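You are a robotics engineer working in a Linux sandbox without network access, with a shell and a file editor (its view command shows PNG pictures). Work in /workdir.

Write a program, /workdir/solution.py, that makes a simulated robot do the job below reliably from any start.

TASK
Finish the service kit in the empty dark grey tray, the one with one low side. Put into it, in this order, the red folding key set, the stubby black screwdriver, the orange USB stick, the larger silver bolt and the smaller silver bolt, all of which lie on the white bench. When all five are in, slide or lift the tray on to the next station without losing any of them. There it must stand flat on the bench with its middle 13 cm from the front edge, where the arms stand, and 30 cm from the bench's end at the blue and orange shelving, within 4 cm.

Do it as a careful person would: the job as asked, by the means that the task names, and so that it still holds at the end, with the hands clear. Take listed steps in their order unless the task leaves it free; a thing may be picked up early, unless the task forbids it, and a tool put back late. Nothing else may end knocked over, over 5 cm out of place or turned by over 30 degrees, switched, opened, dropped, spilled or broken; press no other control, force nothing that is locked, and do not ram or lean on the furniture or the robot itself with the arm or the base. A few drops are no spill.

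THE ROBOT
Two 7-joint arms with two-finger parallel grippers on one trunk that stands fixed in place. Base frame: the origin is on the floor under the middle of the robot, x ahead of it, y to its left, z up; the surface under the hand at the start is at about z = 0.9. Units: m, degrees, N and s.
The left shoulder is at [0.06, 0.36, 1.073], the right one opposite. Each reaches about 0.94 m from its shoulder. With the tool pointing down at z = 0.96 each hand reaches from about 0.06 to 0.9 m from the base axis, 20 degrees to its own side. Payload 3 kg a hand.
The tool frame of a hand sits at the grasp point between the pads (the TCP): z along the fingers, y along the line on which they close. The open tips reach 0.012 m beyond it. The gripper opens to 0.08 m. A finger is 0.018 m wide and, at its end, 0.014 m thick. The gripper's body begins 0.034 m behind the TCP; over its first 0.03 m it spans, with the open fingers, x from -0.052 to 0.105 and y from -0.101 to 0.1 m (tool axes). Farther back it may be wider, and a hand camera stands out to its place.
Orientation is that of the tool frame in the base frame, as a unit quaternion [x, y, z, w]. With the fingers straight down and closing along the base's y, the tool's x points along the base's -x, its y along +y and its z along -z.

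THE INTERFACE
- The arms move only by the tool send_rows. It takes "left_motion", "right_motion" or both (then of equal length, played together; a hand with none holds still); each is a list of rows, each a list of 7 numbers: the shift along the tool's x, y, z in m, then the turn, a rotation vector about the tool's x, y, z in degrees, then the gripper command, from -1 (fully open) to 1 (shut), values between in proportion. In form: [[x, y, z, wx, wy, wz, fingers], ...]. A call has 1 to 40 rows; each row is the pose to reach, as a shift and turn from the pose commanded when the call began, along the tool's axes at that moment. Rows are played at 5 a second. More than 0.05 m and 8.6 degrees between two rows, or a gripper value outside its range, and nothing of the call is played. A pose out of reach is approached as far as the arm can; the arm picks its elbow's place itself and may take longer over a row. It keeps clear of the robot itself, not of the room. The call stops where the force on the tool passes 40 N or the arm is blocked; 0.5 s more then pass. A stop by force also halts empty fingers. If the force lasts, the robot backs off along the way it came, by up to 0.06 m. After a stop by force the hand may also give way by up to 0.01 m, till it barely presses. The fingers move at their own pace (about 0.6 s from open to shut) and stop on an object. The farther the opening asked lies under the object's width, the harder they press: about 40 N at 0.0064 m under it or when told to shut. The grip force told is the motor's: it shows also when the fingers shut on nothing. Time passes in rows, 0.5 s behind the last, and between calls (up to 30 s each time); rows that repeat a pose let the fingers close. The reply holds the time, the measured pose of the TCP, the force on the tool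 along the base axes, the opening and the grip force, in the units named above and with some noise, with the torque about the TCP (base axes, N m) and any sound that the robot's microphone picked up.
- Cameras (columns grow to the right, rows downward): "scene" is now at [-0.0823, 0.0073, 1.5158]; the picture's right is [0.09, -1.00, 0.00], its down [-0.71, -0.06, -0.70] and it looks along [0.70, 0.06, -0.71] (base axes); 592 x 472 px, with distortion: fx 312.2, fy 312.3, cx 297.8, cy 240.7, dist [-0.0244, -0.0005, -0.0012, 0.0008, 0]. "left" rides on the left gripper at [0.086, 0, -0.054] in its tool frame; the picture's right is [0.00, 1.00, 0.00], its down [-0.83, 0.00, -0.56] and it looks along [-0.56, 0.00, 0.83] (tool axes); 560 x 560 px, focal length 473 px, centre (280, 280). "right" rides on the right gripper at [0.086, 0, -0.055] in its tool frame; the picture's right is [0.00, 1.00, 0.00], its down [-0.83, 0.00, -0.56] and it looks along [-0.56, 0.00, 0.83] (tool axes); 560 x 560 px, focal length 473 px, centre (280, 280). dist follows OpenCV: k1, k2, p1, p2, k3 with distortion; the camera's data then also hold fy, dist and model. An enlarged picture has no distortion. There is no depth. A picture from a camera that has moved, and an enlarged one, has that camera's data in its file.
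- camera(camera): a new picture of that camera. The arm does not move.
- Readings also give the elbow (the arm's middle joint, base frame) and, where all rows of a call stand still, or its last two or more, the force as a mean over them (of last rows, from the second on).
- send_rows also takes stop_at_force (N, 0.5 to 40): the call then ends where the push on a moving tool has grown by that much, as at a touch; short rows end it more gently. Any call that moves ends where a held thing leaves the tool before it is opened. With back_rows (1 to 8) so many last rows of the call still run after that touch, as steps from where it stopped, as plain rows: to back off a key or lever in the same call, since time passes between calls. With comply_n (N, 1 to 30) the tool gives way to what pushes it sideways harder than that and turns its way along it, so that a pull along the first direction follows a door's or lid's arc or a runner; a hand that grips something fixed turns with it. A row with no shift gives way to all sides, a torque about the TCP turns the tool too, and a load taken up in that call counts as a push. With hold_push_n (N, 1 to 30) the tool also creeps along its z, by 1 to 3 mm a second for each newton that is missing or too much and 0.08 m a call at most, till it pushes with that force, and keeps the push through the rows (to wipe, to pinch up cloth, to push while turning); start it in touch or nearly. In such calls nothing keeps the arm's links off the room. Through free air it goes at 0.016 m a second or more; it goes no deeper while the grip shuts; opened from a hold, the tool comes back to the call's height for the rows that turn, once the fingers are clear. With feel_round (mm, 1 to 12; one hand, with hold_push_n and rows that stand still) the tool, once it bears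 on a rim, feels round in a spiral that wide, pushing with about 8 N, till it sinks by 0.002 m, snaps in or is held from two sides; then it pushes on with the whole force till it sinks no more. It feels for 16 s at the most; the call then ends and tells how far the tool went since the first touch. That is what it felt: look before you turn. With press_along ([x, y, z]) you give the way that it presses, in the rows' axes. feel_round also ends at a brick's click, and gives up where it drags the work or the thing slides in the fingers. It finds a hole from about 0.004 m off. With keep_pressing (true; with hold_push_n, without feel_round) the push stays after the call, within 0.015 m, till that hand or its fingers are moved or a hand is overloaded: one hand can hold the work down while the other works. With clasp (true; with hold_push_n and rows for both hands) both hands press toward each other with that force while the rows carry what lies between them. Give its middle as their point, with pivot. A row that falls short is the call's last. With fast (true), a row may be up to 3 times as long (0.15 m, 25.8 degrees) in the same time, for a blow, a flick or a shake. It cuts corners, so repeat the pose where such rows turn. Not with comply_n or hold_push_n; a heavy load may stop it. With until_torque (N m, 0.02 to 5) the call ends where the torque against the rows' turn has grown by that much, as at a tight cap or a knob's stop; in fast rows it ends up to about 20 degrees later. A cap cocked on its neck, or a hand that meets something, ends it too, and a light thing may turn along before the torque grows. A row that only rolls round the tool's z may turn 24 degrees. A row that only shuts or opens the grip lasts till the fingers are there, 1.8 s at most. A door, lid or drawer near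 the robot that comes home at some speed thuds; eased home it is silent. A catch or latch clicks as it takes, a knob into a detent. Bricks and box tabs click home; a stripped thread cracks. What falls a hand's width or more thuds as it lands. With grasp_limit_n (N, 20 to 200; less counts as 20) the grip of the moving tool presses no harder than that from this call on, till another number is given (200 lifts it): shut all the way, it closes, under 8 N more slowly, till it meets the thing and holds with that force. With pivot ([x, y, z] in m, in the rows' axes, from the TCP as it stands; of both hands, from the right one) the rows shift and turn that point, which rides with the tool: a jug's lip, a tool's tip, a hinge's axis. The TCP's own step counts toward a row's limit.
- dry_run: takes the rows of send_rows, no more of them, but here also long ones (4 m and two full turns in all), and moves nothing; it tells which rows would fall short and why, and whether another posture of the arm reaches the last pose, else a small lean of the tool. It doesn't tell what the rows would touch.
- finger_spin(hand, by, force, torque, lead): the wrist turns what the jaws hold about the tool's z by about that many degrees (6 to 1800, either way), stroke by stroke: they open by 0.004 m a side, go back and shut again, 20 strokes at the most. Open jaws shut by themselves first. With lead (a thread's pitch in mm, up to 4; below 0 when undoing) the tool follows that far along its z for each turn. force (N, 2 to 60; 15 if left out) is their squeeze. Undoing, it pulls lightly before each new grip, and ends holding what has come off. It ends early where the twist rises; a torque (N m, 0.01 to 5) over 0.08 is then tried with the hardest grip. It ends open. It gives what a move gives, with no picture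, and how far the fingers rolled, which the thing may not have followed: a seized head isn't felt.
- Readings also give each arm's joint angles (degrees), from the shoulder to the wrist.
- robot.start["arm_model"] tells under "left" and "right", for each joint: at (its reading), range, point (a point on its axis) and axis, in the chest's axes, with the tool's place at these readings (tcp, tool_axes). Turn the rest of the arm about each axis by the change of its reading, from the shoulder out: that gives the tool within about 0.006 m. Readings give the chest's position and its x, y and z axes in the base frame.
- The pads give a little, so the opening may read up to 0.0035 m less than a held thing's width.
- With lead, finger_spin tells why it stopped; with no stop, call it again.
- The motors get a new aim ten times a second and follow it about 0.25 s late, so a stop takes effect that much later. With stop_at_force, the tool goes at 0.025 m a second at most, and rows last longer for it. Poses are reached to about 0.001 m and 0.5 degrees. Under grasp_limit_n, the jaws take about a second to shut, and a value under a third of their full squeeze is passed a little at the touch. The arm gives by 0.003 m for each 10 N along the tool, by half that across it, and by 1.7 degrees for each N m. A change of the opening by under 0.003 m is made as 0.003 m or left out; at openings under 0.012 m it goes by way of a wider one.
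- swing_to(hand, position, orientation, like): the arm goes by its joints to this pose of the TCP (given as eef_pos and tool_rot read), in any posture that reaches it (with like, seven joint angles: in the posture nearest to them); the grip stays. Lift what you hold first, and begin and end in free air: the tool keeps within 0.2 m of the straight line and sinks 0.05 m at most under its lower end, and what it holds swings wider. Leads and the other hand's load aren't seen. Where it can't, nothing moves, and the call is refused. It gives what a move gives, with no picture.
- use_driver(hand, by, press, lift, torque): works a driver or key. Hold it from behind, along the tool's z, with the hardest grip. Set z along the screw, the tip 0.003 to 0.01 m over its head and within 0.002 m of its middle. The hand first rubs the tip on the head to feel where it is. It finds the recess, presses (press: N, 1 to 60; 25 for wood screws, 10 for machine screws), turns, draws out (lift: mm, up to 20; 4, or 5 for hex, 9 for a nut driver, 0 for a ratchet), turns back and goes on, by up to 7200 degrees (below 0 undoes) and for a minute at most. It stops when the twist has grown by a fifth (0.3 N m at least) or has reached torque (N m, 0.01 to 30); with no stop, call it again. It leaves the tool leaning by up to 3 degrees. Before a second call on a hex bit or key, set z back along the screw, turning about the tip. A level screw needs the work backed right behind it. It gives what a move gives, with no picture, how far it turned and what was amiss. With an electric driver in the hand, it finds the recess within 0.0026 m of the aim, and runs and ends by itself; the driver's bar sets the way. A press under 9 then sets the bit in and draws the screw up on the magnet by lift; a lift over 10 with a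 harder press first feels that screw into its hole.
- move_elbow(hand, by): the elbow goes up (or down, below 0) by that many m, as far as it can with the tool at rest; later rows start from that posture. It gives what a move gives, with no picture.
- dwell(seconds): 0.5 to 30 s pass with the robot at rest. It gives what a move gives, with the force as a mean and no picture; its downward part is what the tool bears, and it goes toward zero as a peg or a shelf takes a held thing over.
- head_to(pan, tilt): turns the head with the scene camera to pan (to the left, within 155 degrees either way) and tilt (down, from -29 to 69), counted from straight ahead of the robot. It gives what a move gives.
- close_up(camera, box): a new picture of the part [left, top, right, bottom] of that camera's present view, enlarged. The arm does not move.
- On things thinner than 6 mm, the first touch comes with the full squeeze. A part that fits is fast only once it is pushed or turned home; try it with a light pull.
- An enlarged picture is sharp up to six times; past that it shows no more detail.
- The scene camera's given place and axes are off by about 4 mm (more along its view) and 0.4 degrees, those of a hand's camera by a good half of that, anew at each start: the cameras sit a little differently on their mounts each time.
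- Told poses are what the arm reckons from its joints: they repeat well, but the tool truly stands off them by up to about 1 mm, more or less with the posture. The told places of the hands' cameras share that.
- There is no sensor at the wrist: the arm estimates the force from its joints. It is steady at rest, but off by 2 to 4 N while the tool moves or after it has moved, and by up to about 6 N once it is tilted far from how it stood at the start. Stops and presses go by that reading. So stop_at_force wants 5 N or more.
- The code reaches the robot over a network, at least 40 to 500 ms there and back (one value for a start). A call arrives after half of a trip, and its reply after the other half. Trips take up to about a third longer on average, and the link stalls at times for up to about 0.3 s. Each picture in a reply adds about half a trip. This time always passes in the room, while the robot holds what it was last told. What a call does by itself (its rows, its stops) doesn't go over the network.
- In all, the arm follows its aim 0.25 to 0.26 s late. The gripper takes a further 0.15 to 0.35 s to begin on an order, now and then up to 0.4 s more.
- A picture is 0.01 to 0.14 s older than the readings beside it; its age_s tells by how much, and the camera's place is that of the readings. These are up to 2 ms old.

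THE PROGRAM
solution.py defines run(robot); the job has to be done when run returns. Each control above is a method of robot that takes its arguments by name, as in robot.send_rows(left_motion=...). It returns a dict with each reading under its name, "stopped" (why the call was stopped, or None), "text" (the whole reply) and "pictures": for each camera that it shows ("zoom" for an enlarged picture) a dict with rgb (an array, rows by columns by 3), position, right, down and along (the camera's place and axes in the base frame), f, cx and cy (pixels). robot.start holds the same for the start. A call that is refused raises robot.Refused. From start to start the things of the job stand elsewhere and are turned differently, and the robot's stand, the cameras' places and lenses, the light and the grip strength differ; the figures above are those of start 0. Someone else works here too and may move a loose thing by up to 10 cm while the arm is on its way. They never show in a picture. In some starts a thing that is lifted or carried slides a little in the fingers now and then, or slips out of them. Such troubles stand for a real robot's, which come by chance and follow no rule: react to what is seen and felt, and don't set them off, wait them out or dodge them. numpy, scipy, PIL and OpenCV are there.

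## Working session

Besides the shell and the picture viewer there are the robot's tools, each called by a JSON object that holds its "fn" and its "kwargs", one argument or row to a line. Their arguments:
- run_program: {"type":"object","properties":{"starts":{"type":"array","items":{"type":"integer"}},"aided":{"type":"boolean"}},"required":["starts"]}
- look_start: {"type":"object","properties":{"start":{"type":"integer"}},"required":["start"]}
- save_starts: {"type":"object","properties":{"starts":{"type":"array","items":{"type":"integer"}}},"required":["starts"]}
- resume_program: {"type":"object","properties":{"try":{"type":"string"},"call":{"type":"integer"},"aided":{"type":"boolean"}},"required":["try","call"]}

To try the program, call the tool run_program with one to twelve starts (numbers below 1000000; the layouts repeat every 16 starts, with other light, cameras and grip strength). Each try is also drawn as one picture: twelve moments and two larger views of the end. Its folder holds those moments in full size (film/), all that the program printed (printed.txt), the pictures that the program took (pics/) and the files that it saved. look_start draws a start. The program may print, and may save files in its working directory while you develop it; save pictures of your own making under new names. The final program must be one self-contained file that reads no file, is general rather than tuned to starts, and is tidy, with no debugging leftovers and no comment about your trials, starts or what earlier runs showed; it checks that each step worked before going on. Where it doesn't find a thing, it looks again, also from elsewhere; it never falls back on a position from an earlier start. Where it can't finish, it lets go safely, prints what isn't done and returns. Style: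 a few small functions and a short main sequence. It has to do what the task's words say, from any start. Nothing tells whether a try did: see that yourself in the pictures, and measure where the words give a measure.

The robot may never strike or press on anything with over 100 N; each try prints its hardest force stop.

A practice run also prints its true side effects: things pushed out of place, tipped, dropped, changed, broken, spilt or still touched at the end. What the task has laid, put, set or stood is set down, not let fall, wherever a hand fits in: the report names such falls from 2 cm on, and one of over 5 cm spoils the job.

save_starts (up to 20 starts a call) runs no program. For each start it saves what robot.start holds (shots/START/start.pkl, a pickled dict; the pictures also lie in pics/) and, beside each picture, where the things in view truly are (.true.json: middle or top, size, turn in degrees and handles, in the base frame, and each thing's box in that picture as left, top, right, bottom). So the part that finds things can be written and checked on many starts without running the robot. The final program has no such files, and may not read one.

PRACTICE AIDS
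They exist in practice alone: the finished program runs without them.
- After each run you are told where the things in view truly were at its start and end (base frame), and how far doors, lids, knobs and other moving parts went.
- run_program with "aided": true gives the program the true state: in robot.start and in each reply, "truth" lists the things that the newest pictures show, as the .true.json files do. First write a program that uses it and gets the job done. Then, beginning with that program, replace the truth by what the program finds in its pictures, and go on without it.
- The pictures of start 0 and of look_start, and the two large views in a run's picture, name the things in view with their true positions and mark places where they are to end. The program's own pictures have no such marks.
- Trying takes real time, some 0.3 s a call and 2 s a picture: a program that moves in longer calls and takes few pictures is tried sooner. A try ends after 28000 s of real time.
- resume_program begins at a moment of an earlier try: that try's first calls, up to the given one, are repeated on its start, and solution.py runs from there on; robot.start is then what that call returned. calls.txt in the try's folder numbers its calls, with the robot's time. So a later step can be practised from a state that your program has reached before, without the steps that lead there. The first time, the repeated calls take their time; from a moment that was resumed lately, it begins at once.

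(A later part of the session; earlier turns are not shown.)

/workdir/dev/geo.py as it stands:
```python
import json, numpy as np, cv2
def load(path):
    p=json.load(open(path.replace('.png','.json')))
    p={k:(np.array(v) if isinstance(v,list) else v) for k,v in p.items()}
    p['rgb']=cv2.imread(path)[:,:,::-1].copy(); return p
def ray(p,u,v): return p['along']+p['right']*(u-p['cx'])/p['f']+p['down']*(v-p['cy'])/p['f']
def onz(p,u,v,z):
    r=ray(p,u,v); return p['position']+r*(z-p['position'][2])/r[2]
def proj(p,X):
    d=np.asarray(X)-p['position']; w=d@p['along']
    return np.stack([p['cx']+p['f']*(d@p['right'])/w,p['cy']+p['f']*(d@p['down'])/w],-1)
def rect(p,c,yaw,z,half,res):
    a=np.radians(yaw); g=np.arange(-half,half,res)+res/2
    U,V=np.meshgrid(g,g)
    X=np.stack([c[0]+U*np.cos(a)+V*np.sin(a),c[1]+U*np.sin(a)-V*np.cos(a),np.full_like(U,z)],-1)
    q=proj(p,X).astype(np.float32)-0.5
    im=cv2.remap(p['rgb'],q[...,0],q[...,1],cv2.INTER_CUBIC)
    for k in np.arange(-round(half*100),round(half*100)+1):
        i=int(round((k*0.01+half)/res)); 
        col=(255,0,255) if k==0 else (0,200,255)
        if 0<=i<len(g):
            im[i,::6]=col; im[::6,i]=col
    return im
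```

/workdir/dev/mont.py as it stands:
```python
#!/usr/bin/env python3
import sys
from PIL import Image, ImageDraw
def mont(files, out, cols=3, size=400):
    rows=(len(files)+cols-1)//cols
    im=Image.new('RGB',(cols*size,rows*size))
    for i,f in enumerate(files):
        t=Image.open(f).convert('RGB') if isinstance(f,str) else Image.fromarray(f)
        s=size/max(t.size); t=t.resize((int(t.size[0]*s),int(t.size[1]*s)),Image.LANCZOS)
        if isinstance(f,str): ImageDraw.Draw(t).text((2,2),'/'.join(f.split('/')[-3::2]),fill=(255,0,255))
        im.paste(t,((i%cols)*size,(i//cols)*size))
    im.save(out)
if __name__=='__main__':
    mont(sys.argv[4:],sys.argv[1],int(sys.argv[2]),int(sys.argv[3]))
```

View /tmp/a.png

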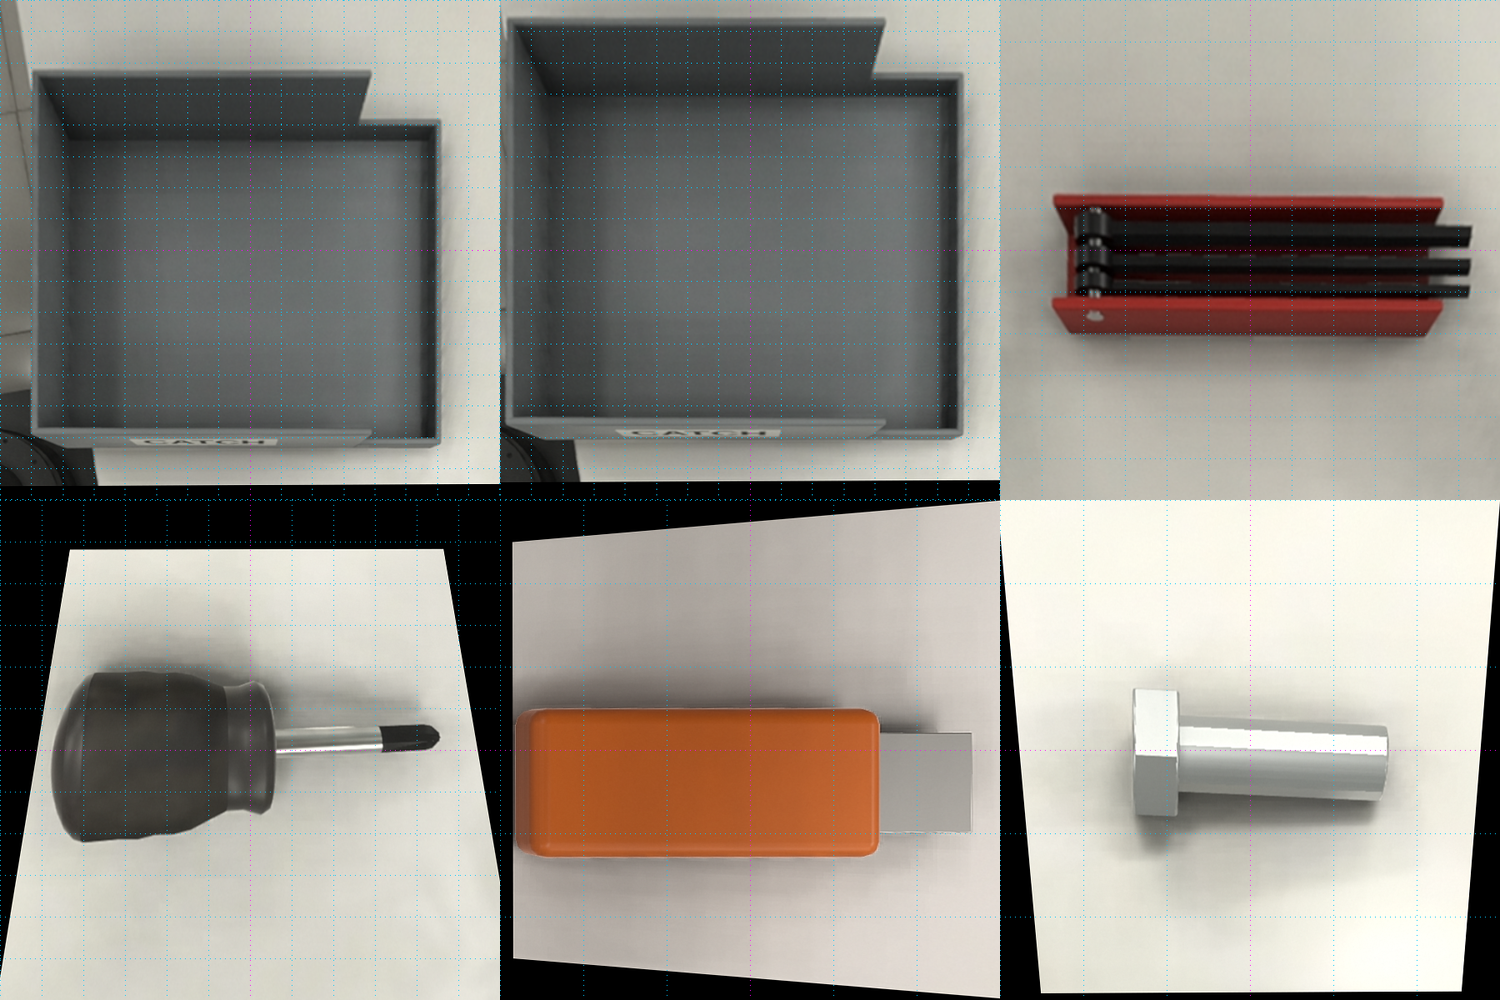

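```bash
cd /workdir; cat > dev/pack.py <<'EOF'
import numpy as np, sys
from scipy.optimize import differential_evolution
# rect = (cx,cy,ang,hx,hy) vectorised over population
def sep(a,b):
    best=None
    dx,dy=b[0]-a[0],b[1]-a[1]
    for r,o in((a,b),(b,a)):
        for k in(0,1):
            t=r[2]+k*np.pi/2
            d=np.abs(dx*np.cos(t)+dy*np.sin(t))-r[3+k]-o[3]*np.abs(np.cos(o[2]-t))-o[4]*np.abs(np.sin(o[2]-t))
            best=d if best is None else np.maximum(best,d)
    return best
ITEMS=[([(-47.5,53.5,13.5,0,16)],13,2,(-12,12)),
 ([(-47.5,-12,17,0,24),(-12,6,14.5,3,24),(6,47.5,3,14,22)],17.5,10.5,(-30,-24)),
 ([(-27,15,9,0,8),(15,27,6,0,6)],9,1.5,(-14,4)),
 ([(-15.5,-10,7.5,0,13),(-10,15.5,4,0,10)],7.5,1.5,(-10,-6)),
 ([(-12.5,-8,5.8,0,10),(-8,12.5,3,0,8)],5.8,1.5,(-8,-4))]
WALLS=[((-77.5,0,0,10,90),30),((77.5,0,0,10,90),9),((-25,66.5,0,65,10),30),((-25,-66.5,0,65,10),30),((0,66.5,0,90,10),9),((0,-66.5,0,90,10),9)]
def margins(x):
    obs=list(WALLS); out=[]
    for i,(parts,hw,tip,_) in enumerate(ITEMS):
        cx,cy,a,g=x[4*i:4*i+4]; c,s=np.cos(a),np.sin(a); m=1e9; new=[]
        for u0,u1,w,z0,z1 in parts:
            r=(cx+c*(u0+u1)/2,cy+s*(u0+u1)/2,a,(u1-u0)/2,w); new.append((r,z1))
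            for o,h in obs: m=np.minimum(m,sep(r,o)+(0 if h>z0 else 6))
        for o,h in obs:
            if h<=tip: continue
            t=14+12*min(h-tip,33)/33
            m=np.minimum(m,sep((cx+c*g,cy+s*g,a,9,hw+2.5+t),o))
        obs+=new; out.append(m)
    return np.array(out)
def f(x):
    m=margins(x); return np.log(np.exp(-m/0.7).sum(0))*0.7
b=[]
for p in ITEMS: b+=[(-60,60),(-50,50),(-np.pi,np.pi),p[3]]
res=[]
for seed in range(int(sys.argv[1]),int(sys.argv[2])):
    r=differential_evolution(f,b,vectorized=True,updating='deferred',popsize=20,maxiter=900,seed=seed,polish=False,mutation=(0.3,0.9),recombination=0.9,tol=1e-3)
    x=r.x.reshape(5,4).copy(); x[:,2]=np.degrees(x[:,2])
    print(round(r.fun,2),np.round(margins(r.x),1),np.round(x).astype(int).tolist(),flush=True)
EOF
(timeout 500 python3 dev/pack.py 0 25 > /tmp/p1 2>&1 & timeout 500 python3 dev/pack.py 25 50 > /tmp/p2 2>&1; wait); cat /tmp/p1 /tmp/p2 | sort -n | head -10
```

```text
-1.76 [4.6 2.7 2.1 4.  3.9] [[-22, 3, -98, -2], [49, -4, 76, -27], [25, 30, -42, 4], [9, -13, -8, -6], [-50, 20, 0, -4]]
-1.05 [2.1 1.6 3.1 2.1 3.2] [[-18, -18, 32, 4], [50, -5, 78, -30], [-37, 15, -7, -13], [26, 28, -64, -7], [-15, 40, 71, -6]]
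-0.78 [1.7 2.  1.8 1.9 2.2] [[-17, 20, 25, -12], [49, -6, 88, -25], [-20, -29, -53, -4], [12, -3, 146, -6], [2, -19, 36, -4]]
-0.56 [2.2 1.9 1.5 1.6 1.4] [[-29, 7, -58, 9], [17, -1, 142, -25], [43, 23, -62, -13], [-50, -21, 0, -7], [2, 40, 67, -7]]
-0.55 [1.9 1.6 1.3 2.2 1.8] [[-27, 1, -78, 12], [50, -5, 67, -26], [31, 30, -43, 3], [6, -7, 12, -7], [4, 23, -133, -4]]
-0.47 [3.2 0.5 3.6 3.8 4.7] [[16, 7, 43, -2], [20, -39, 180, -30], [-38, 19, 145, -3], [-47, -18, 0, -7], [-10, 38, -90, -5]]
-0.45 [3.  0.9 1.8 2.6 1.5] [[19, 5, 48, -5], [17, -40, -171, -30], [-37, 20, -132, -5], [-33, -24, -36, -6], [-16, 8, -42, -4]]
-0.38 [1.5 1.2 1.5 4.2 1.3] [[-27, -4, -53, -3], [51, -5, 67, -24], [-5, 28, -91, -14], [24, 16, -6, -7], [32, 42, 76, -4]]
-0.27 [1.  0.7 3.2 3.1 1.9] [[-29, 0, 105, -12], [16, -40, -165, -29], [13, 8, 60, 4], [48, 19, -18, -7], [5, 40, -90, -5]]
-0.23 [1.5 1.5 1.4 1.9 0.9] [[-17, 17, 12, -12], [49, -8, 90, -29], [-29, -27, 60, -3], [13, -25, -35, -6], [1, -40, 90, -7]]
```

```bash
cd /workdir; cat > solution.py <<'EOF'
import numpy as np, time, pickle
from scipy.spatial.transform import Rotation as Rot

def down(yaw, lean=0):
    return Rot.from_euler('z', yaw, degrees=True) * Rot.from_quat([0,1,0,0]) * Rot.from_euler('y', lean, degrees=True)

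class Arm:
    def __init__(s, robot, name):
        s.r, s.n, s.last, s.g = robot, name, robot.start, -1
    def move(s, p, R, g=None, step=0.04, **kw):
        if g is not None: s.g = g
        p0 = np.array(s.last[s.n+'_eef_pos']); R0 = Rot.from_quat(s.last[s.n+'_tool_rot'])
        d = R0.inv().apply(np.array(p)-p0); w = np.degrees((R0.inv()*R).as_rotvec())
        n = int(max(np.linalg.norm(d)/step, np.linalg.norm(w)/8)) + 1
        rows = [[*(d*(i+1)/n), *(w*(i+1)/n), s.g] for i in range(n)]
        rows = [[float(v) for v in r] for r in rows]
        s.last = s.r.send_rows(**{s.n+'_motion': rows}, **kw)
        print(s.n, np.round(p,4), s.last[s.n+'_eef_pos'], s.last['stopped'], s.last['time'], s.last[s.n+'_joint angles'], s.last[s.n+'_wrist_force'])
        return s.last

def run(robot):
    L, R = Arm(robot,'left'), Arm(robot,'right')
    R.move([0.6,-0.3,1.2], down(0,20)); r=robot.camera(camera='right'); print(r['pictures']['right']['along'])
    R.move([0.76,-0.3,1.15], down(0,20)); robot.camera(camera='right')
    R.move([0.45,-0.15,1.15], down(90,-25)); 
    L.move([0.5,0.2,1.08], down(0), g=-0.2); robot.camera(camera='right')
    L.move([0.5,0.2,1.08], down(90), g=-0.2); robot.camera(camera='right')
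    R.move([0.4,-0.35,1.2], down(0))
    L.move([0.62,0.35,0.93], down(0), g=0.2)
    L.move([0.62,0.35,0.905], down(0), step=0.001, stop_at_force=5)
    L.move([0.62,0.35,0.97], down(0))
    L.move([0.489,-0.02,0.97], down(80))
    L.move([0.489,-0.02,0.93], down(80), step=0.01)
    L.move([0.489,-0.02,0.905], down(80), step=0.001, stop_at_force=5)
    L.move([0.489,-0.02,0.9165], down(80))
    u=np.array([np.cos(np.radians(-10)),np.sin(np.radians(-10)),0])
    L.move(np.array([0.489,-0.02,0.9165])-0.04*u, down(80), step=0.004)
    L.move([0.489,-0.02,0.9165], down(80), step=0.01)
    L.move([0.489,-0.02,1.05], down(80)); r=robot.camera(camera='left'); print([t for t in r['truth'] if 'tray' in t['name']])
    L.move([0.7,0.15,1.05], down(20))
    for d in (0.78,0.79,0.80,0.81):
        p=np.array([0.06+d*np.cos(0.3),0.36-d*np.sin(0.3),0.913]); R0=down(20)
        print(d, robot.dry_run(left_motion=[[*map(float,R0.inv().apply(p-np.array(L.last['left_eef_pos']))),0,0,0,-1]])['text'])
EOF
```

```text
(no output)
```

{"fn": "run_program", "kwargs": {
  "starts": [0],
  "aided": true
}}

```text
start 0: the program ran to its end; ended at 43 s after 26 calls; force stops 0; side effects: none; picture: runs/003_start0/film.png
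truly, at the start (base frame, m): folding key set middle [0.662, -0.235, 0.908], turned -14.0 degrees; catch tray middle [0.489, -0.02, 0.916], turned -10.0 degrees; stubby screwdriver middle [0.517, -0.275, 0.916], turned -158.0 degrees; usb stick middle [0.776, 0.115, 0.904], turned -70.0 degrees; large bolt middle [0.653, -0.122, 0.907], turned -107.0 degrees; small bolt middle [0.561, 0.249, 0.905], turned 98.0 degrees; bench front strip top [0.555, -0.22, 0.9], turned -90.0 degrees; thin folding key middle [0.668, -0.244, 0.912], turned to -0.0 degrees (shut 0.0, open 180.0); middle folding key middle [0.67, -0.238, 0.912], turned to -0.0 degrees (shut 0.0, open 180.0); thick folding key middle [0.672, -0.231, 0.912], turned to -0.0 degrees (shut 0.0, open 180.0); fibreboard offcut middle [0.753, 0.213, 0.903], turned -125.0 degrees; hex key middle [0.82, 0.38, 0.902], turned -110.0 degrees; green cube middle [0.8, -0.072, 0.915], turned -100.0 degrees; fibreboard offcut middle [0.873, 0.161, 0.903], turned -70.0 degrees; yellow cube middle [0.8, 0.022, 0.915], turned -102.0 degrees; red cube middle [0.8, -0.025, 0.915], turned -89.0 degrees
truly, at the end (base frame, m): folding key set middle [0.662, -0.235, 0.908], turned -14.0 degrees; catch tray middle [0.48, -0.019, 0.916], turned -10.0 degrees; stubby screwdriver middle [0.517, -0.275, 0.916], turned -158.0 degrees; usb stick middle [0.776, 0.115, 0.904], turned -70.0 degrees; large bolt middle [0.653, -0.122, 0.907], turned -107.0 degrees; small bolt middle [0.561, 0.249, 0.905], turned 98.0 degrees; bench front strip top [0.555, -0.22, 0.9], turned -90.0 degrees; fibreboard offcut middle [0.753, 0.213, 0.903], turned -125.0 degrees; yellow cube middle [0.8, 0.022, 0.915], turned -102.0 degrees; fibreboard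 offcut middle [0.873, 0.161, 0.903], turned -70.0 degrees; red cube middle [0.8, -0.025, 0.915], turned -89.0 degrees; blue cube middle [0.858, 0.022, 0.915], turned -87.0 degrees; yellow cube middle [0.858, -0.025, 0.915], turned -98.0 degrees; spares tray middle [0.86, -0.025, 0.912], turned -90.0 degrees; green cube middle [0.8, -0.072, 0.915], turned -100.0 degrees; red cube middle [0.916, 0.022, 0.915], turned -96.0 degrees
truly, parts that move: thin folding key turns from 0 (shut) to 180 (open) degrees: -0 at the start, -0 to -0 on the way, -0 at the end; middle folding key turns from 0 (shut) to 180 (open) degrees: -0 at the start, -0 to -0 on the way, -0 at the end; thick folding key turns from 0 (shut) to 180 (open) degrees: -0 at the start, -0 to -0 on the way, -0 at the end
.2, -0.7, 0.4]
left [0.5  0.2  1.08] [0.4996, 0.2002, 1.0795] None 8.9 [10.7, -14.2, 8.7, 132.9, 2.5, 61.1, 18.0] [0.8, -0.2, -2.1]
left [0.5  0.2  1.08] [0.5007, 0.2001, 1.08] None 12.0 [0.8, -14.5, 18.1, 132.5, 5.0, 61.6, 106.1] [-0.7, -1.8, -0.8]
right [ 0.4  -0.35  1.2 ] [0.3999, -0.3496, 1.2006] None 15.2 [-18.9, -41.2, 14.8, 135.7, 9.7, 85.0, -8.3] [-0.4, 0.3, 1.4]
left [0.62 0.35 0.93] [0.6201, 0.3504, 0.931] None 18.2 [-6.4, 12.9, 7.5, 124.2, -2.7, 43.2, 2.7] [0.5, -2.1, -0.2]
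left [0.62  0.35  0.905] [0.6198, 0.3493, 0.9123] stopped in row 23 (left hand): the force on the tool changed by as much as was asked; the commanded pose now lies on the row's line, as far along as the tool got 23.4 [-6.2, 14.8, 7.4, 124.9, -2.8, 40.4, 3.0] [0.0, -0.3, 1.2]
left [0.62 0.35 0.97] [0.6193, 0.3501, 0.97] None 24.4 [-6.5, 8.9, 7.6, 123.1, -1.5, 47.8, 2.1] [0.0, -1.3, -0.1]
left [ 0.489 -0.02   0.97 ] [0.4901, -0.0201, 0.9708] None 27.7 [56.2, 11.6, -15.3, 119.6, 4.5, 49.4, 118.2] [-0.9, -1.4, -0.2]
left [ 0.489 -0.02   0.93 ] [0.4892, -0.0192, 0.929] None 29.4 [55.8, 15.2, -14.6, 121.8, 5.4, 43.5, 118.1] [0.5, 0.2, -0.5]
left [ 0.489 -0.02   0.905] [0.4893, -0.0203, 0.9148] stopped in row 19 (left hand): the force on the tool changed by as much as was asked; the commanded pose now lies on the row's line, as far along as the tool got 33.7 [55.4, 16.8, -14.1, 121.9, 6.0, 41.8, 117.3] [-0.3, 0.6, -0.3]
left [ 0.489  -0.02    0.9165] [0.489, -0.0202, 0.9159] None 34.5 [55.5, 16.6, -14.2, 121.9, 6.0, 41.9, 117.3] [0.3, 0.1, 0.5]
left [ 0.4496 -0.0131  0.9165] [0.4501, -0.0131, 0.9173] None 37.3 [66.5, 12.3, -22.7, 128.7, 7.0, 40.3, 119.3] [1.8, 0.3, 0.7]
left [ 0.489  -0.02    0.9165] [0.4882, -0.0196, 0.9157] None 38.7 [63.2, 17.3, -22.1, 121.9, 9.8, 42.4, 114.5] [-0.2, -0.6, -1.1]
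left [ 0.489 -0.02   1.05 ] [0.4896, -0.0206, 1.0507] None 40.0 [73.8, 6.6, -33.3, 114.6, 4.2, 60.0, 118.9] [0.9, -1.4, 0.0]
[{'name': 'catch tray', 'centre': [0.48, -0.019, 0.916], 'size': [0.14, 0.118, 0.032], 'yaw': -10.0, 'tilt': 0, 'foot_top_z': [0.9, 0.932]}]
left [0.7  0.15 1.05] [0.7, 0.1488, 1.0508] None 42.4 [43.2, 26.2, -30.6, 89.3, 13.9, 68.4, 29.7] [-0.7, -0.8, -1.2]
0.78 every row is in reach
0.79 every row is in reach
0.8 every row is in reach
0.81 left hand would fall short: row 1 (row 1: the arm is stretched; short by 0.006 m and 0.0 degrees; no clear posture reaches the last pose from here; it does with the tool turned by [-28.0, -10.0, 0.0] degrees about the base axes)
```

```bash
cd /workdir/runs/003_start0; ls pics | grep png | tr '\n' ' '; head -4 printed.txt; cd pics; python3 /workdir/dev/mont.py /tmp/a.png 2 560 $(ls 00[1-9]_right.png)
```

```text
000_left.png 000_right.png 000_scene.png 002_right.png 004_right.png 008_right.png 011_right.png 028_left.png right [ 0.6 -0.3  1.2] [0.6003, -0.3004, 1.1991] None 1.5 [3.2, 11.2, 2.6, 82.6, 1.6, 106.1, 6.0] [-1.4, 0.8, 1.4]
[ 2.463e-01 -2.000e-04 -9.692e-01]
right [ 0.76 -0.3   1.15] [0.7167, -0.299, 1.1633] None 3.4 [3.9, 48.6, 2.3, 28.2, 0.3, 123.0, 5.9] [-3.1, 1.2, 1.9]
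right [ 0.45 -0.15  1.15] [0.449, -0.1511, 1.1501] None 7.0 [12.9, -26.7, 6.1, 137.3, 29.5, 63.8, -83.7] [-1.2, -0.7, 0.4]
```

View /tmp/a.png

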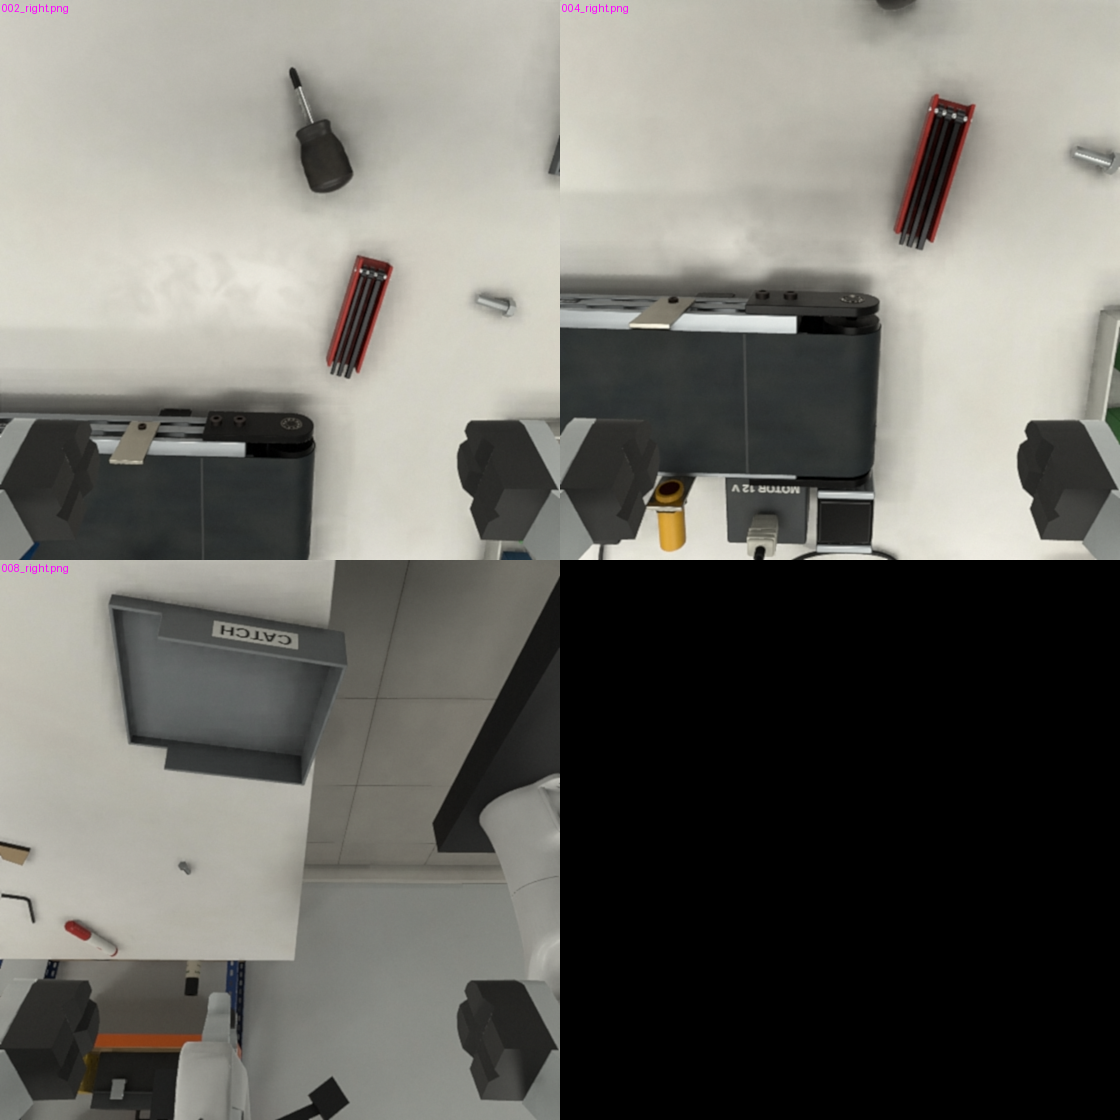

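```bash
cd /workdir; cat > /tmp/m.py <<'EOF'
import sys; sys.path.insert(0,'/workdir/dev')
from geo import *
P='/workdir/runs/003_start0/pics/'
def tri(obs):
    A=np.zeros((3,3));b=np.zeros(3)
    for f,u,v in obs:
        p=load(P+f); r=ray(p,u,v); r/=np.linalg.norm(r); M=np.eye(3)-np.outer(r,r); A+=M;b+=M@p['position']
    return np.round(np.linalg.solve(A,b),4)
print('bracket top L',tri([('002_right.png',110,462),('004_right.png',630-560,327)]))
print('bracket screw',tri([('002_right.png',141,427),('004_right.png',673-560,300)]))
print('rail top corner',tri([('002_right.png',245,456),('004_right.png',796-560,331)]))
print('rail top corner near',tri([('002_right.png',245,444),('004_right.png',796-560,318)]))
print('bearing',tri([('002_right.png',291,424),('004_right.png',852-560,299)]))
print('screw',tri([('002_right.png',240,419),('004_right.png',790-560,294)]))
print('belt seam',tri([('002_right.png',202,458),('004_right.png',744-560,334)]))
EOF
python3 /tmp/m.py; python3 - <<'EOF'
from PIL import Image
a=Image.open('/workdir/runs/002_start0/pics/044_zoom.png'); print(a.size)
a.crop((60,180,520,450)).resize((1150,675),Image.LANCZOS).save('/tmp/a.png')
EOF
```

```text
bracket top L [ 0.7498 -0.4236  0.9791]
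bracket screw [ 0.7448 -0.4113  0.9408]
rail top corner [ 0.7607 -0.3277  0.9563]
rail top corner near [ 0.7538 -0.3281  0.9507]
bearing [ 0.7455 -0.2915  0.9354]
screw [ 0.7429 -0.3334  0.9323]
belt seam [ 0.7631 -0.3614  0.9554]
(592, 476)
```

View /workdir/runs/003_start0/film.png

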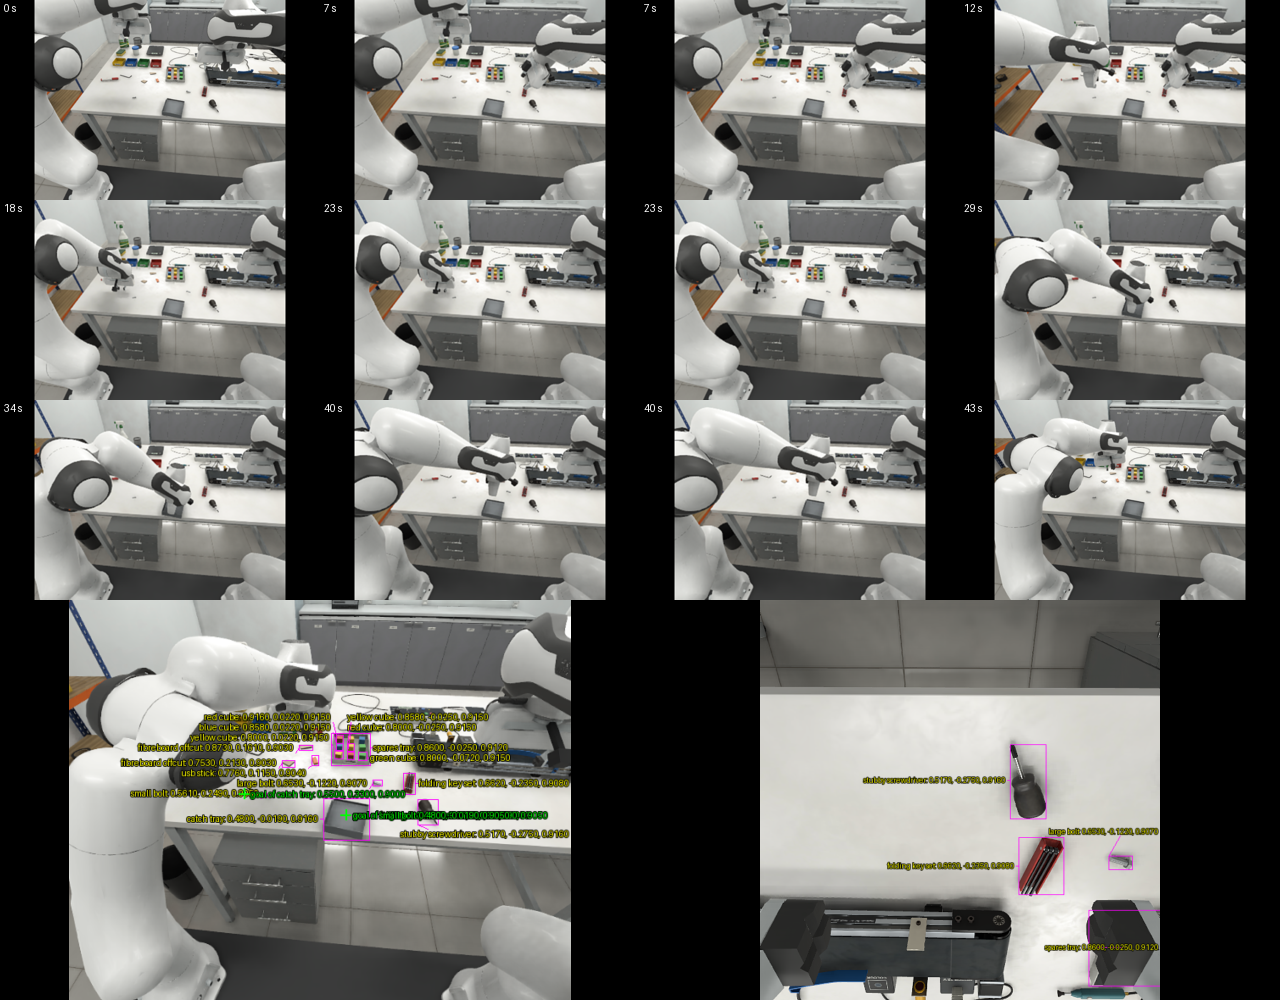

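```bash
cd /workdir; cat > dev/core.py <<'EOF'
"""Pack five things into the grey tray, then slide the tray on to the next station.

Lengths are in m and angles in rad. A pose is (x, y, yaw) on the bench; heights count from its top.
"""
from dataclasses import dataclass
from itertools import product

import cv2
import numpy as np
from scipy.spatial.transform import Rotation

MM, DEG = 0.001, np.pi / 180
BENCH_Z = 0.9
STATION = (0.13, -0.30)
TIP = 12 * MM
FLOOR = 2.5 * MM
INNER = np.array([67.5, 56.5]) * MM
CARRY = 46 * MM
HOVER = 85 * MM
MARGINS = (1, 3, 5, 7)
RELIEF = 420


class GiveUp(Exception):
    """The job cannot be finished."""


@dataclass(eq=False)
class Thing:
    name: str
    parts: np.ndarray
    holds: tuple = ()
    width: float = 0.0
    tips: float = 0.0
    slack: float = 0.0
    end: int = 0
    pose: np.ndarray = None
    base: float = 0.0


def model(name, parts, holds=(), width=0, tips=0, slack=0, end=0):
    return Thing(name, np.array(parts) * MM, tuple(h * MM for h in holds), width * MM, tips * MM, slack * MM, end)


def make_things():
    tray = model('tray', [(-70, 40, 59, 0, 32), (40, 70, 59, 0, 11)])
    kit = [model('key set', [(-47.5, 47.5, 13, 0, 16), (47.5, 53.5, 9, 10, 14)], (0, -15, 15), 26, 3, 7, end=-1),
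           model('screwdriver', [(-47, -13, 17, 0, 33), (-13, 6, 14, 3, 31), (6, 47, 3, 15, 22)], (-27, -22), 34, 10, 4, end=1),
           model('USB stick', [(-27, 15, 9, 0, 8), (15, 27, 6, 2, 6)], (-4, -13, 5), 18, 1.5, 4),
           model('larger bolt', [(-15.3, -10, 7.2, 0, 13), (-10, 15.3, 4, 1, 9)], (-8, -15), 15, 1.5, 3),
           model('smaller bolt', [(-12.3, -8.3, 5.5, 0, 10), (-8.3, 12.3, 3, 1, 7)], (-5.5, -12), 11.5, 1.5, 2.5)]
    return tray, kit


# ---- geometry

def spin(xy, yaw):
    xy = np.asarray(xy, float)
    c, s = np.cos(yaw), np.sin(yaw)
    return np.stack([c * xy[..., 0] - s * xy[..., 1], s * xy[..., 0] + c * xy[..., 1]], -1)


def to_world(pose, xy):
    return spin(xy, pose[2]) + pose[:2]


def to_local(pose, xy):
    return spin(np.asarray(xy) - pose[:2], -pose[2])


def wrap(angle):
    return (angle + np.pi) % (2 * np.pi) - np.pi


def grid(*axes):
    return np.stack(np.meshgrid(*axes, indexing='ij'), -1).reshape(-1, len(axes))


def corners(u0, u1, v0, v1):
    return np.array([(u0, v0), (u1, v0), (u1, v1), (u0, v1)])


def outline(thing):
    return np.vstack([corners(u0, u1, -w, w) for u0, u1, w, _, _ in thing.parts])


def tool_rotation(yaw, lean=0.0, roll=0.0):
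    return Rotation.from_euler('ZYX', [yaw, np.pi + lean, roll])


# ---- arms

class Arm:
    def __init__(self, robot, name):
        self.robot, self.name, self.state = robot, name, robot.start
        self.side = 1 if name == 'left' else -1
        self.shoulder = np.add(robot.start['chest position'], robot.start['arm_model'][name]['point'][0]) - (0, 0, BENCH_Z)
        self.opening = self.read('grip_width')
        self.angles = np.zeros(3)

    def read(self, key):
        return self.state[f'{self.name}_{key}']

    @property
    def position(self):
        return np.array(self.read('eef_pos')) - (0, 0, BENCH_Z)

    def bearing(self, point):
        return np.arctan2(point[1] - self.shoulder[1], point[0] - self.shoulder[0])

    def unwound(self, point, yaw):
        middle = self.bearing(point) - self.side * 45 * DEG
        return middle + wrap(yaw - middle)

    def reaches(self, point, angles):
        offset = self.unwound(point, angles[0]) - self.bearing(point)
        axis = tool_rotation(*angles).apply((0, 0, 1))
        flange = np.asarray(point) - 0.207 * axis - self.shoulder
        along = flange @ axis
        stretch = np.hypot(np.linalg.norm(flange - along * axis) - 0.088, along)
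        return 0.3 < stretch < 0.708 and -190 * DEG < self.side * offset < 100 * DEG

    def move(self, point=None, angles=None, opening=None, step=0.04, rest=1, **options):
        start, facing = self.position, Rotation.from_quat(self.read('tool_rot'))
        point = start if point is None else np.asarray(point, float)
        angles = self.angles if angles is None else np.array([self.unwound(point, angles[0]), *angles[1:]])
        self.opening = self.opening if opening is None else opening
        count = max(np.linalg.norm(point - start) / step, np.abs(angles - self.angles).sum() / (7.5 * DEG))
        shares = [*np.linspace(0, 1, int(count) + 2)[1:], *[1.0] * rest]
        first, grip = self.angles, float(np.clip(1 - self.opening / 0.04, -1, 1))
        for at in range(0, len(shares), 40):
            here, back = self.position, Rotation.from_quat(self.read('tool_rot')).inv()
            rows = [[*back.apply(start + s * (point - start) - here).tolist(),
                     *(back * tool_rotation(*(first + s * (angles - first)))).as_rotvec(degrees=True).tolist(), grip]
                    for s in shares[at:at + 40]]
            self.state = self.robot.send_rows(**{f'{self.name}_motion': rows}, **options)
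            if self.state['stopped']:
                break
        yaw, lean, roll = (Rotation.from_quat(self.read('tool_rot')) * tool_rotation(0).inv()).as_euler('ZYX')
        self.angles = np.array([self.unwound(self.position, yaw), lean, -roll]) if self.state['stopped'] else angles
        return not self.state['stopped']

    def rise(self, height, **options):
        x, y, z = self.position
        return z > height - 5 * MM or self.move((x, y, height), **options)

    def lower(self, point):
        return self.move(point, step=3 * MM, stop_at_force=7)

    def picture(self):
        self.state = self.robot.camera(camera=self.name)
        return self.state['pictures'][self.name]


# ---- clearance

def hand_points(opening):
    fingers = [(x, side * (opening / 2 + y), z) for side in (-1, 1) for x in np.linspace(-9, 9, 5) * MM
               for y, z in np.array([(0, 12), (4.7, 12), (9.3, 12), (14, 12), (17, -5), (21, -14), (26, -24)]) * MM]
    body = grid(np.linspace(-32, 32, 3), np.linspace(-102, 102, 13), [-34]) * MM
    camera = grid((-52, 70, 88, 105), (-20, 0, 20), [-36]) * MM
    return np.vstack([fingers, body, camera])


def underside(thing):
    return np.vstack([grid(np.linspace(u0, u1, int((u1 - u0) / (4 * MM)) + 2), np.linspace(-w, w, 3), [z0])
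                      for u0, u1, w, z0, _ in thing.parts])


def blocks(thing, tray):
    if thing is not tray:
        return [(corners(u0, u1, -w, w), thing.base + z1) for u0, u1, w, _, z1 in thing.parts]
    (_, step, side, _, high), (_, end, _, _, low) = tray.parts
    u, v = INNER
    return [(corners(-end, end, -side, side), FLOOR), (corners(u, end, -side, side), low), (corners(-end, -u, -side, side), high),
            *[(corners(-end, last, s * v, s * side), top) for s in (-1, 1) for last, top in ((end, low), (step, high))]]


class Relief:
    def __init__(self, job, centre, without):
        self.origin = np.asarray(centre[:2]) - RELIEF / 2 * MM
        shapes = [(to_world(t.pose, shape), top) for t in [job.tray, *job.kit] if t is not without and t.pose is not None
                  for shape, top in blocks(t, job.tray)]
        heights = np.zeros((RELIEF, RELIEF), np.float32)
        for shape, top in sorted(shapes + job.clutter, key=lambda block: block[1]):
            cv2.fillPoly(heights, [np.int32(np.round((shape - self.origin) / MM))], float(top))
        self.layers = np.stack([cv2.dilate(heights, cv2.getStructuringElement(cv2.MORPH_ELLIPSE, (2 * m + 1,) * 2))
                                for m in MARGINS])

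    def lift(self, points):
        cell = np.clip(np.int32(np.round((points[..., :2] - self.origin) / MM)), 0, RELIEF - 1)
        return np.maximum((self.layers[:, cell[..., 1], cell[..., 0]] - points[..., 2]).max(-1), 0)


@dataclass
class Grasp:
    cost: float
    arm: Arm
    point: np.ndarray
    angles: np.ndarray
    opening: float
    width: float
    held: np.ndarray
    key: tuple


def plan_grasp(job, thing, arms, tried):
    relief, best = Relief(job, thing.pose, thing), None
    first, last = thing.parts[0, 0], thing.parts[-1, 1]
    grips = [(turn, hold, thing.width, abs(hold - thing.holds[0]) * 0.1) for turn in (0, 180) for hold in thing.holds]
    if last - first < 0.06:
        grips += [(turn, (first + last) / 2, last - first, 5 * MM) for turn in (90, 270)]
    for arm, (turn, hold, width, cost), skew, lean, roll in product(arms, grips, (0, -15, 15), (0, -10, 10, -20, 20, 30), (0, -8, 8, -15, 15)):
        key = (arm.name, turn, hold, skew, lean, roll)
        angles = np.array([thing.pose[2] + (turn + skew) * DEG, lean * DEG, roll * DEG])
        cost += (abs(skew) * 0.25 + abs(lean) * 0.15 + abs(roll) * 0.2 + 4 * tried.count(key)) * MM
        if best and cost > best.cost:
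            continue
        rotation, opening = tool_rotation(*angles), min(width + (12 + abs(skew) * 0.3) * MM, 0.08)
        point = np.append(to_world(thing.pose, (hold, 0)), thing.base + thing.tips + TIP)
        point[:2] -= (rotation.apply((0, 0, TIP / 2)))[:2]
        if not (arm.reaches(point, angles) and arm.reaches((*point[:2], HOVER), angles)):
            continue
        lift = relief.lift(point + rotation.apply(hand_points(opening)) - (0, 0, 1.2 * MM))
        cost += lift.mean() + 5 * max(lift[0] - thing.slack, 0) + abs(wrap(angles[0] - arm.bearing(point))) * MM
        if not best or cost < best.cost:
            point[2] += min(lift[0], thing.slack)
            held = np.array([*spin((-hold, 0), -turn * DEG), -turn * DEG])
            best = Grasp(cost, arm, point, angles, opening, width, held, key)
    return best


def plan_slot(job, thing, grasp):
    tray, arm = job.tray, grasp.arm
    relief, depth = Relief(job, tray.pose, thing), grasp.point[2] - thing.base
    below = underside(thing)
    points = np.vstack([np.column_stack([to_world(grasp.held, below[:, :2]), below[:, 2]]),
                        tool_rotation(0).apply(hand_points(grasp.width + 5 * MM)[:70]) + (0, 0, depth)]) + (0, 0, FLOOR)
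    spots, best = grid(np.arange(-60, 61, 2), np.arange(-50, 51, 2)) * MM, (np.inf, None, 0)
    for turn in ((90, 270) if thing.end else range(0, 360, 15)):
        yaw = turn * DEG - (grasp.held[2] if thing.end else 0)
        if abs(wrap(tray.pose[2] + yaw - arm.bearing(tray.pose) + arm.side * 5 * DEG)) > 90 * DEG:
            continue
        room = (INNER - np.abs(spots[:, None] + spin(to_world(grasp.held, outline(thing)), yaw))).min((1, 2))
        free = spots[room > 2.5 * MM]
        places = np.column_stack([to_world(tray.pose, free), np.zeros(len(free))])
        lift = relief.lift(places[:, None] + np.column_stack([spin(points[:, :2], tray.pose[2] + yaw), points[:, 2]]))
        cost = lift.mean(0) - 0.15 * thing.end * free[:, 0] + 0.5 * np.maximum(8 * MM - room[room > 2.5 * MM], 0)
        i = cost.argmin()
        if cost[i] < best[0]:
            best = (cost[i], np.array([*free[i], yaw]), lift[:, i])
    return best[1:]


# ---- the job

class Job:
    def __init__(self, robot):
        self.arms = [Arm(robot, 'left'), Arm(robot, 'right')]
        self.tray, self.kit = make_things()
        self.bench, self.clutter = None, []

    def use(self, arm):
        for other in self.arms:
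            if other is not arm and other.side * other.position[1] < 0.39:
                other.rise(0.12)
                other.move((0.42, other.side * 0.44, 0.3), (0, 0, 0))

    def view(self, arm, x, y, height=0.4):
        angles = (0, 22 * DEG, 0)
        self.use(arm)
        arm.rise(0.12)
        arm.move(np.array([x, y, height]) - tool_rotation(*angles).apply((0.086, 0, -0.054)), angles, 0.08)
        self.look(arm, 'survey')

    def survey(self):
        left, right = self.arms
        self.view(right, 0.5, -0.08)
        self.view(right, 0.5, -0.42)
        self.view(left, 0.52, 0.18)
        self.view(left, 0.42, 0.52)

    def packed(self, thing):
        return (np.abs(to_local(self.tray.pose, to_world(thing.pose, outline(thing)))) < INNER + 3 * MM).all()

    def pick(self, thing, tried):
        direct = [a for a in self.arms if np.linalg.norm(self.tray.pose[:2] - a.shoulder[:2]) < 0.745]
        for _ in range(4):
            before = thing.pose.copy()
            grasp = plan_grasp(self, thing, direct, tried)
            if not grasp or grasp.cost > 12 * MM:
                grasp = plan_grasp(self, thing, self.arms, tried)
            print('  grasp', thing.name, grasp.key, round(grasp.cost * 1000, 1), np.round(grasp.point, 4))
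            arm = grasp.arm
            if np.linalg.norm(arm.position - (*grasp.point[:2], HOVER)) < 6 * MM and abs(wrap(arm.angles - grasp.angles)).max() < 6 * DEG:
                break
            self.use(arm)
            arm.rise(HOVER)
            if np.linalg.norm(arm.position[:2] - grasp.point[:2]) > 0.1:
                arm.move((*(grasp.point[:2] + 0.1 * (arm.position[:2] - grasp.point[:2])), 0.12), grasp.angles, grasp.opening, rest=0)
            arm.move((*grasp.point[:2], HOVER), grasp.angles, grasp.opening)
            self.look(arm, 'hover ' + thing.name)
        tried.append(grasp.key)
        arm.move(grasp.point + (0, 0, 36 * MM), grasp.angles, grasp.opening, step=0.02)
        if not arm.lower(grasp.point):
            print('  touch at', arm.position - grasp.point)
            arm.move(arm.position + (0, 0, 1 * MM))
        grasp.point = arm.position
        arm.move(opening=0, rest=3)
        print('  width', arm.read('grip_width'), arm.read('grip_force'), arm.position)
        if arm.read('grip_width') < 4 * MM:
            arm.move(opening=grasp.opening, rest=2)
            arm.rise(HOVER)
            return None
        grasp.width = arm.read('grip_width') + 2 * MM
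        return grasp

    def put(self, thing, grasp):
        arm, tray = grasp.arm, self.tray
        depth = grasp.point[2] - thing.base
        if not arm.rise(depth + CARRY, step=0.012):
            return False
        self.look(arm, 'lifted ' + thing.name, thing)
        if np.linalg.norm(tray.pose[:2] - arm.shoulder[:2]) > 0.745:
            spot, angles, floor = np.array([0.52, -0.04]), (arm.angles[0], 0, 0), 0
            if not arm.move((*spot, depth + CARRY), angles, step=0.025):
                return False
        else:
            floor = FLOOR
            slot, lift = plan_slot(self, thing, grasp)
            print('  slot', np.round(slot * [1000, 1000, 1 / DEG]), np.round(lift * 1000, 1))
            for _ in range(3):
                spot, angles = to_world(tray.pose, slot[:2]), (tray.pose[2] + slot[2], 0, 0)
                if np.linalg.norm(spot - arm.position[:2]) < 6 * MM:
                    break
                if not arm.move((*spot, depth + CARRY), angles, step=0.025):
                    return False
                self.look(arm, 'carry ' + thing.name, thing)
        if not arm.move((*spot, depth + CARRY - 5 * MM), angles):
            return False
        if not arm.lower((*spot, depth + floor + 0.5 * MM)):
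            print('  touch at', arm.position[2] - depth - floor)
        print('  width', arm.read('grip_width'))
        arm.move(opening=max(grasp.width + 4 * MM, 14 * MM), rest=2)
        arm.move(arm.position + (0, 0, 0.04), step=0.012, rest=0)
        back = arm.position[:2] if not floor else tray.pose[:2]
        arm.move((*back, 0.17), opening=0.08)
        self.look(arm, 'placed ' + thing.name)
        return True

    def pack(self, thing):
        tried = []
        for _ in range(6):
            if self.packed(thing):
                thing.base = FLOOR
                return
            grasp = self.pick(thing, tried)
            if grasp and not self.put(thing, grasp):
                print('  LOST', grasp.arm.state['stopped'], grasp.arm.position)
                grasp.arm.move(grasp.arm.position + (0, 0, 0.12), opening=0.08)
                self.look(grasp.arm, 'lost ' + thing.name)
            if grasp:
                tried = []
        raise GiveUp(thing.name)

    def slide(self):
        tray, arm = self.tray, self.arms[0]
        goal = to_world(self.bench, STATION)
        for _ in range(3):
            if np.linalg.norm(tray.pose[:2] - goal) < 0.01:
                return
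            spot = to_world(tray.pose, (-68.7 * MM, 0))
            yaw = tray.pose[2] + np.pi / 2
            yaw += np.pi * (abs(wrap(yaw - arm.bearing(spot) + 5 * DEG)) > np.pi / 2)
            self.use(arm)
            arm.move((*spot, 0.14), (yaw, 0, 0), 0.024)
            self.look(arm, 'hover tray')
            spot = to_world(tray.pose, (-68.7 * MM, 0))
            arm.move((*spot, 0.052))
            arm.lower((*spot, 0.032))
            arm.move(opening=0, rest=3)
            print('  wall', arm.read('grip_width'), arm.read('grip_force'), arm.read('wrist_force'))
            ok = arm.move((*(spot + goal - tray.pose[:2]), 0.032), step=0.012)
            print('  slid', ok, arm.state['stopped'], arm.read('grip_width'), arm.read('wrist_force'))
            arm.move(opening=0.02, rest=2)
            arm.rise(0.08)
            self.view(arm, goal[0] - 0.04, goal[1], 0.3)


def run(robot):
    job = Job(robot)
    job.survey()
    for thing in job.kit:
        job.pack(thing)
    job.slide()
EOF
cat > dev/aid.py <<'EOF'


# ---- DEV overlay (truth)
import pickle
NAMES = {'catch tray': 'tray', 'folding key set': 'key set', 'stubby screwdriver': 'screwdriver', 'usb stick': 'USB stick',
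         'large bolt': 'larger bolt', 'small bolt': 'smaller bolt'}
LOG = []
def _look(self, arm, tag, held=None):
    pic = arm.picture()
    truth = arm.state['truth']
    LOG.append(dict(tag=tag, arm=arm.name, pic={k: v for k, v in pic.items() if k != 'rgb'}, truth=truth, time=arm.state['time'],
                    pos=arm.position, rot=arm.read('tool_rot'), width=arm.read('grip_width')))
    pickle.dump(LOG, open('log.pkl', 'wb'))
    print(tag, arm.state['time'])
    for t in truth:
        if t['name'] == 'bench front strip':
            self.bench = np.array([t['top'][0] - 0.135, t['top'][1] + 0.85, 0])
            self.clutter = [(to_world(self.bench, corners(0.32, 0.5, -1.6, -0.9)), 0.085)]
        for thing in [self.tray, *self.kit]:
            if NAMES.get(t['name']) == thing.name:
                pose = np.array([*t['centre'][:2], (t['yaw'] + 90 * (t['name'] == 'usb stick')) * DEG])
                if thing is held:
                    print('   in hand', np.round(1000 * spin(pose[:2] - arm.position[:2], -arm.angles[0]), 1), 'dz', round(1000 * (t['centre'][2] - BENCH_Z - arm.position[2]), 1),
                          'yaw', round(wrap(pose[2] - arm.angles[0]) / DEG), 'tilt', t['tilt'], t['foot_top_z'])
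                    continue
                if thing.pose is not None and np.linalg.norm(pose[:2] - thing.pose[:2]) > 0.0025:
                    print('   moved', thing.name, np.round(thing.pose * [1, 1, 1 / DEG], 3), '->', np.round(pose * [1, 1, 1 / DEG], 3), 'tilt', t['tilt'], t['foot_top_z'],
                          'in tray', np.round(1000 * to_local(self.tray.pose, pose[:2])), round(wrap(pose[2] - self.tray.pose[2]) / DEG))
                thing.pose = pose
Job.look = _look
EOF
cat dev/core.py dev/aid.py > solution.py; python3 -c "
import sys; sys.path.insert(0,'.')
from solution import *
print(np.round(tool_rotation(0).as_matrix(),2)); print(tool_rotation(0,22*DEG).apply([-0.56,0,0.83]))
R=tool_rotation(0.5,0.2,0.1); print((R*tool_rotation(0).inv()).as_euler('ZYX'))
"
```

```text
[[-1.  0.  0.]
 [ 0.  1.  0.]
 [-0.  0. -1.]]
[ 0.20829949  0.         -0.97934229]
[ 0.5  0.2 -0.1]
```

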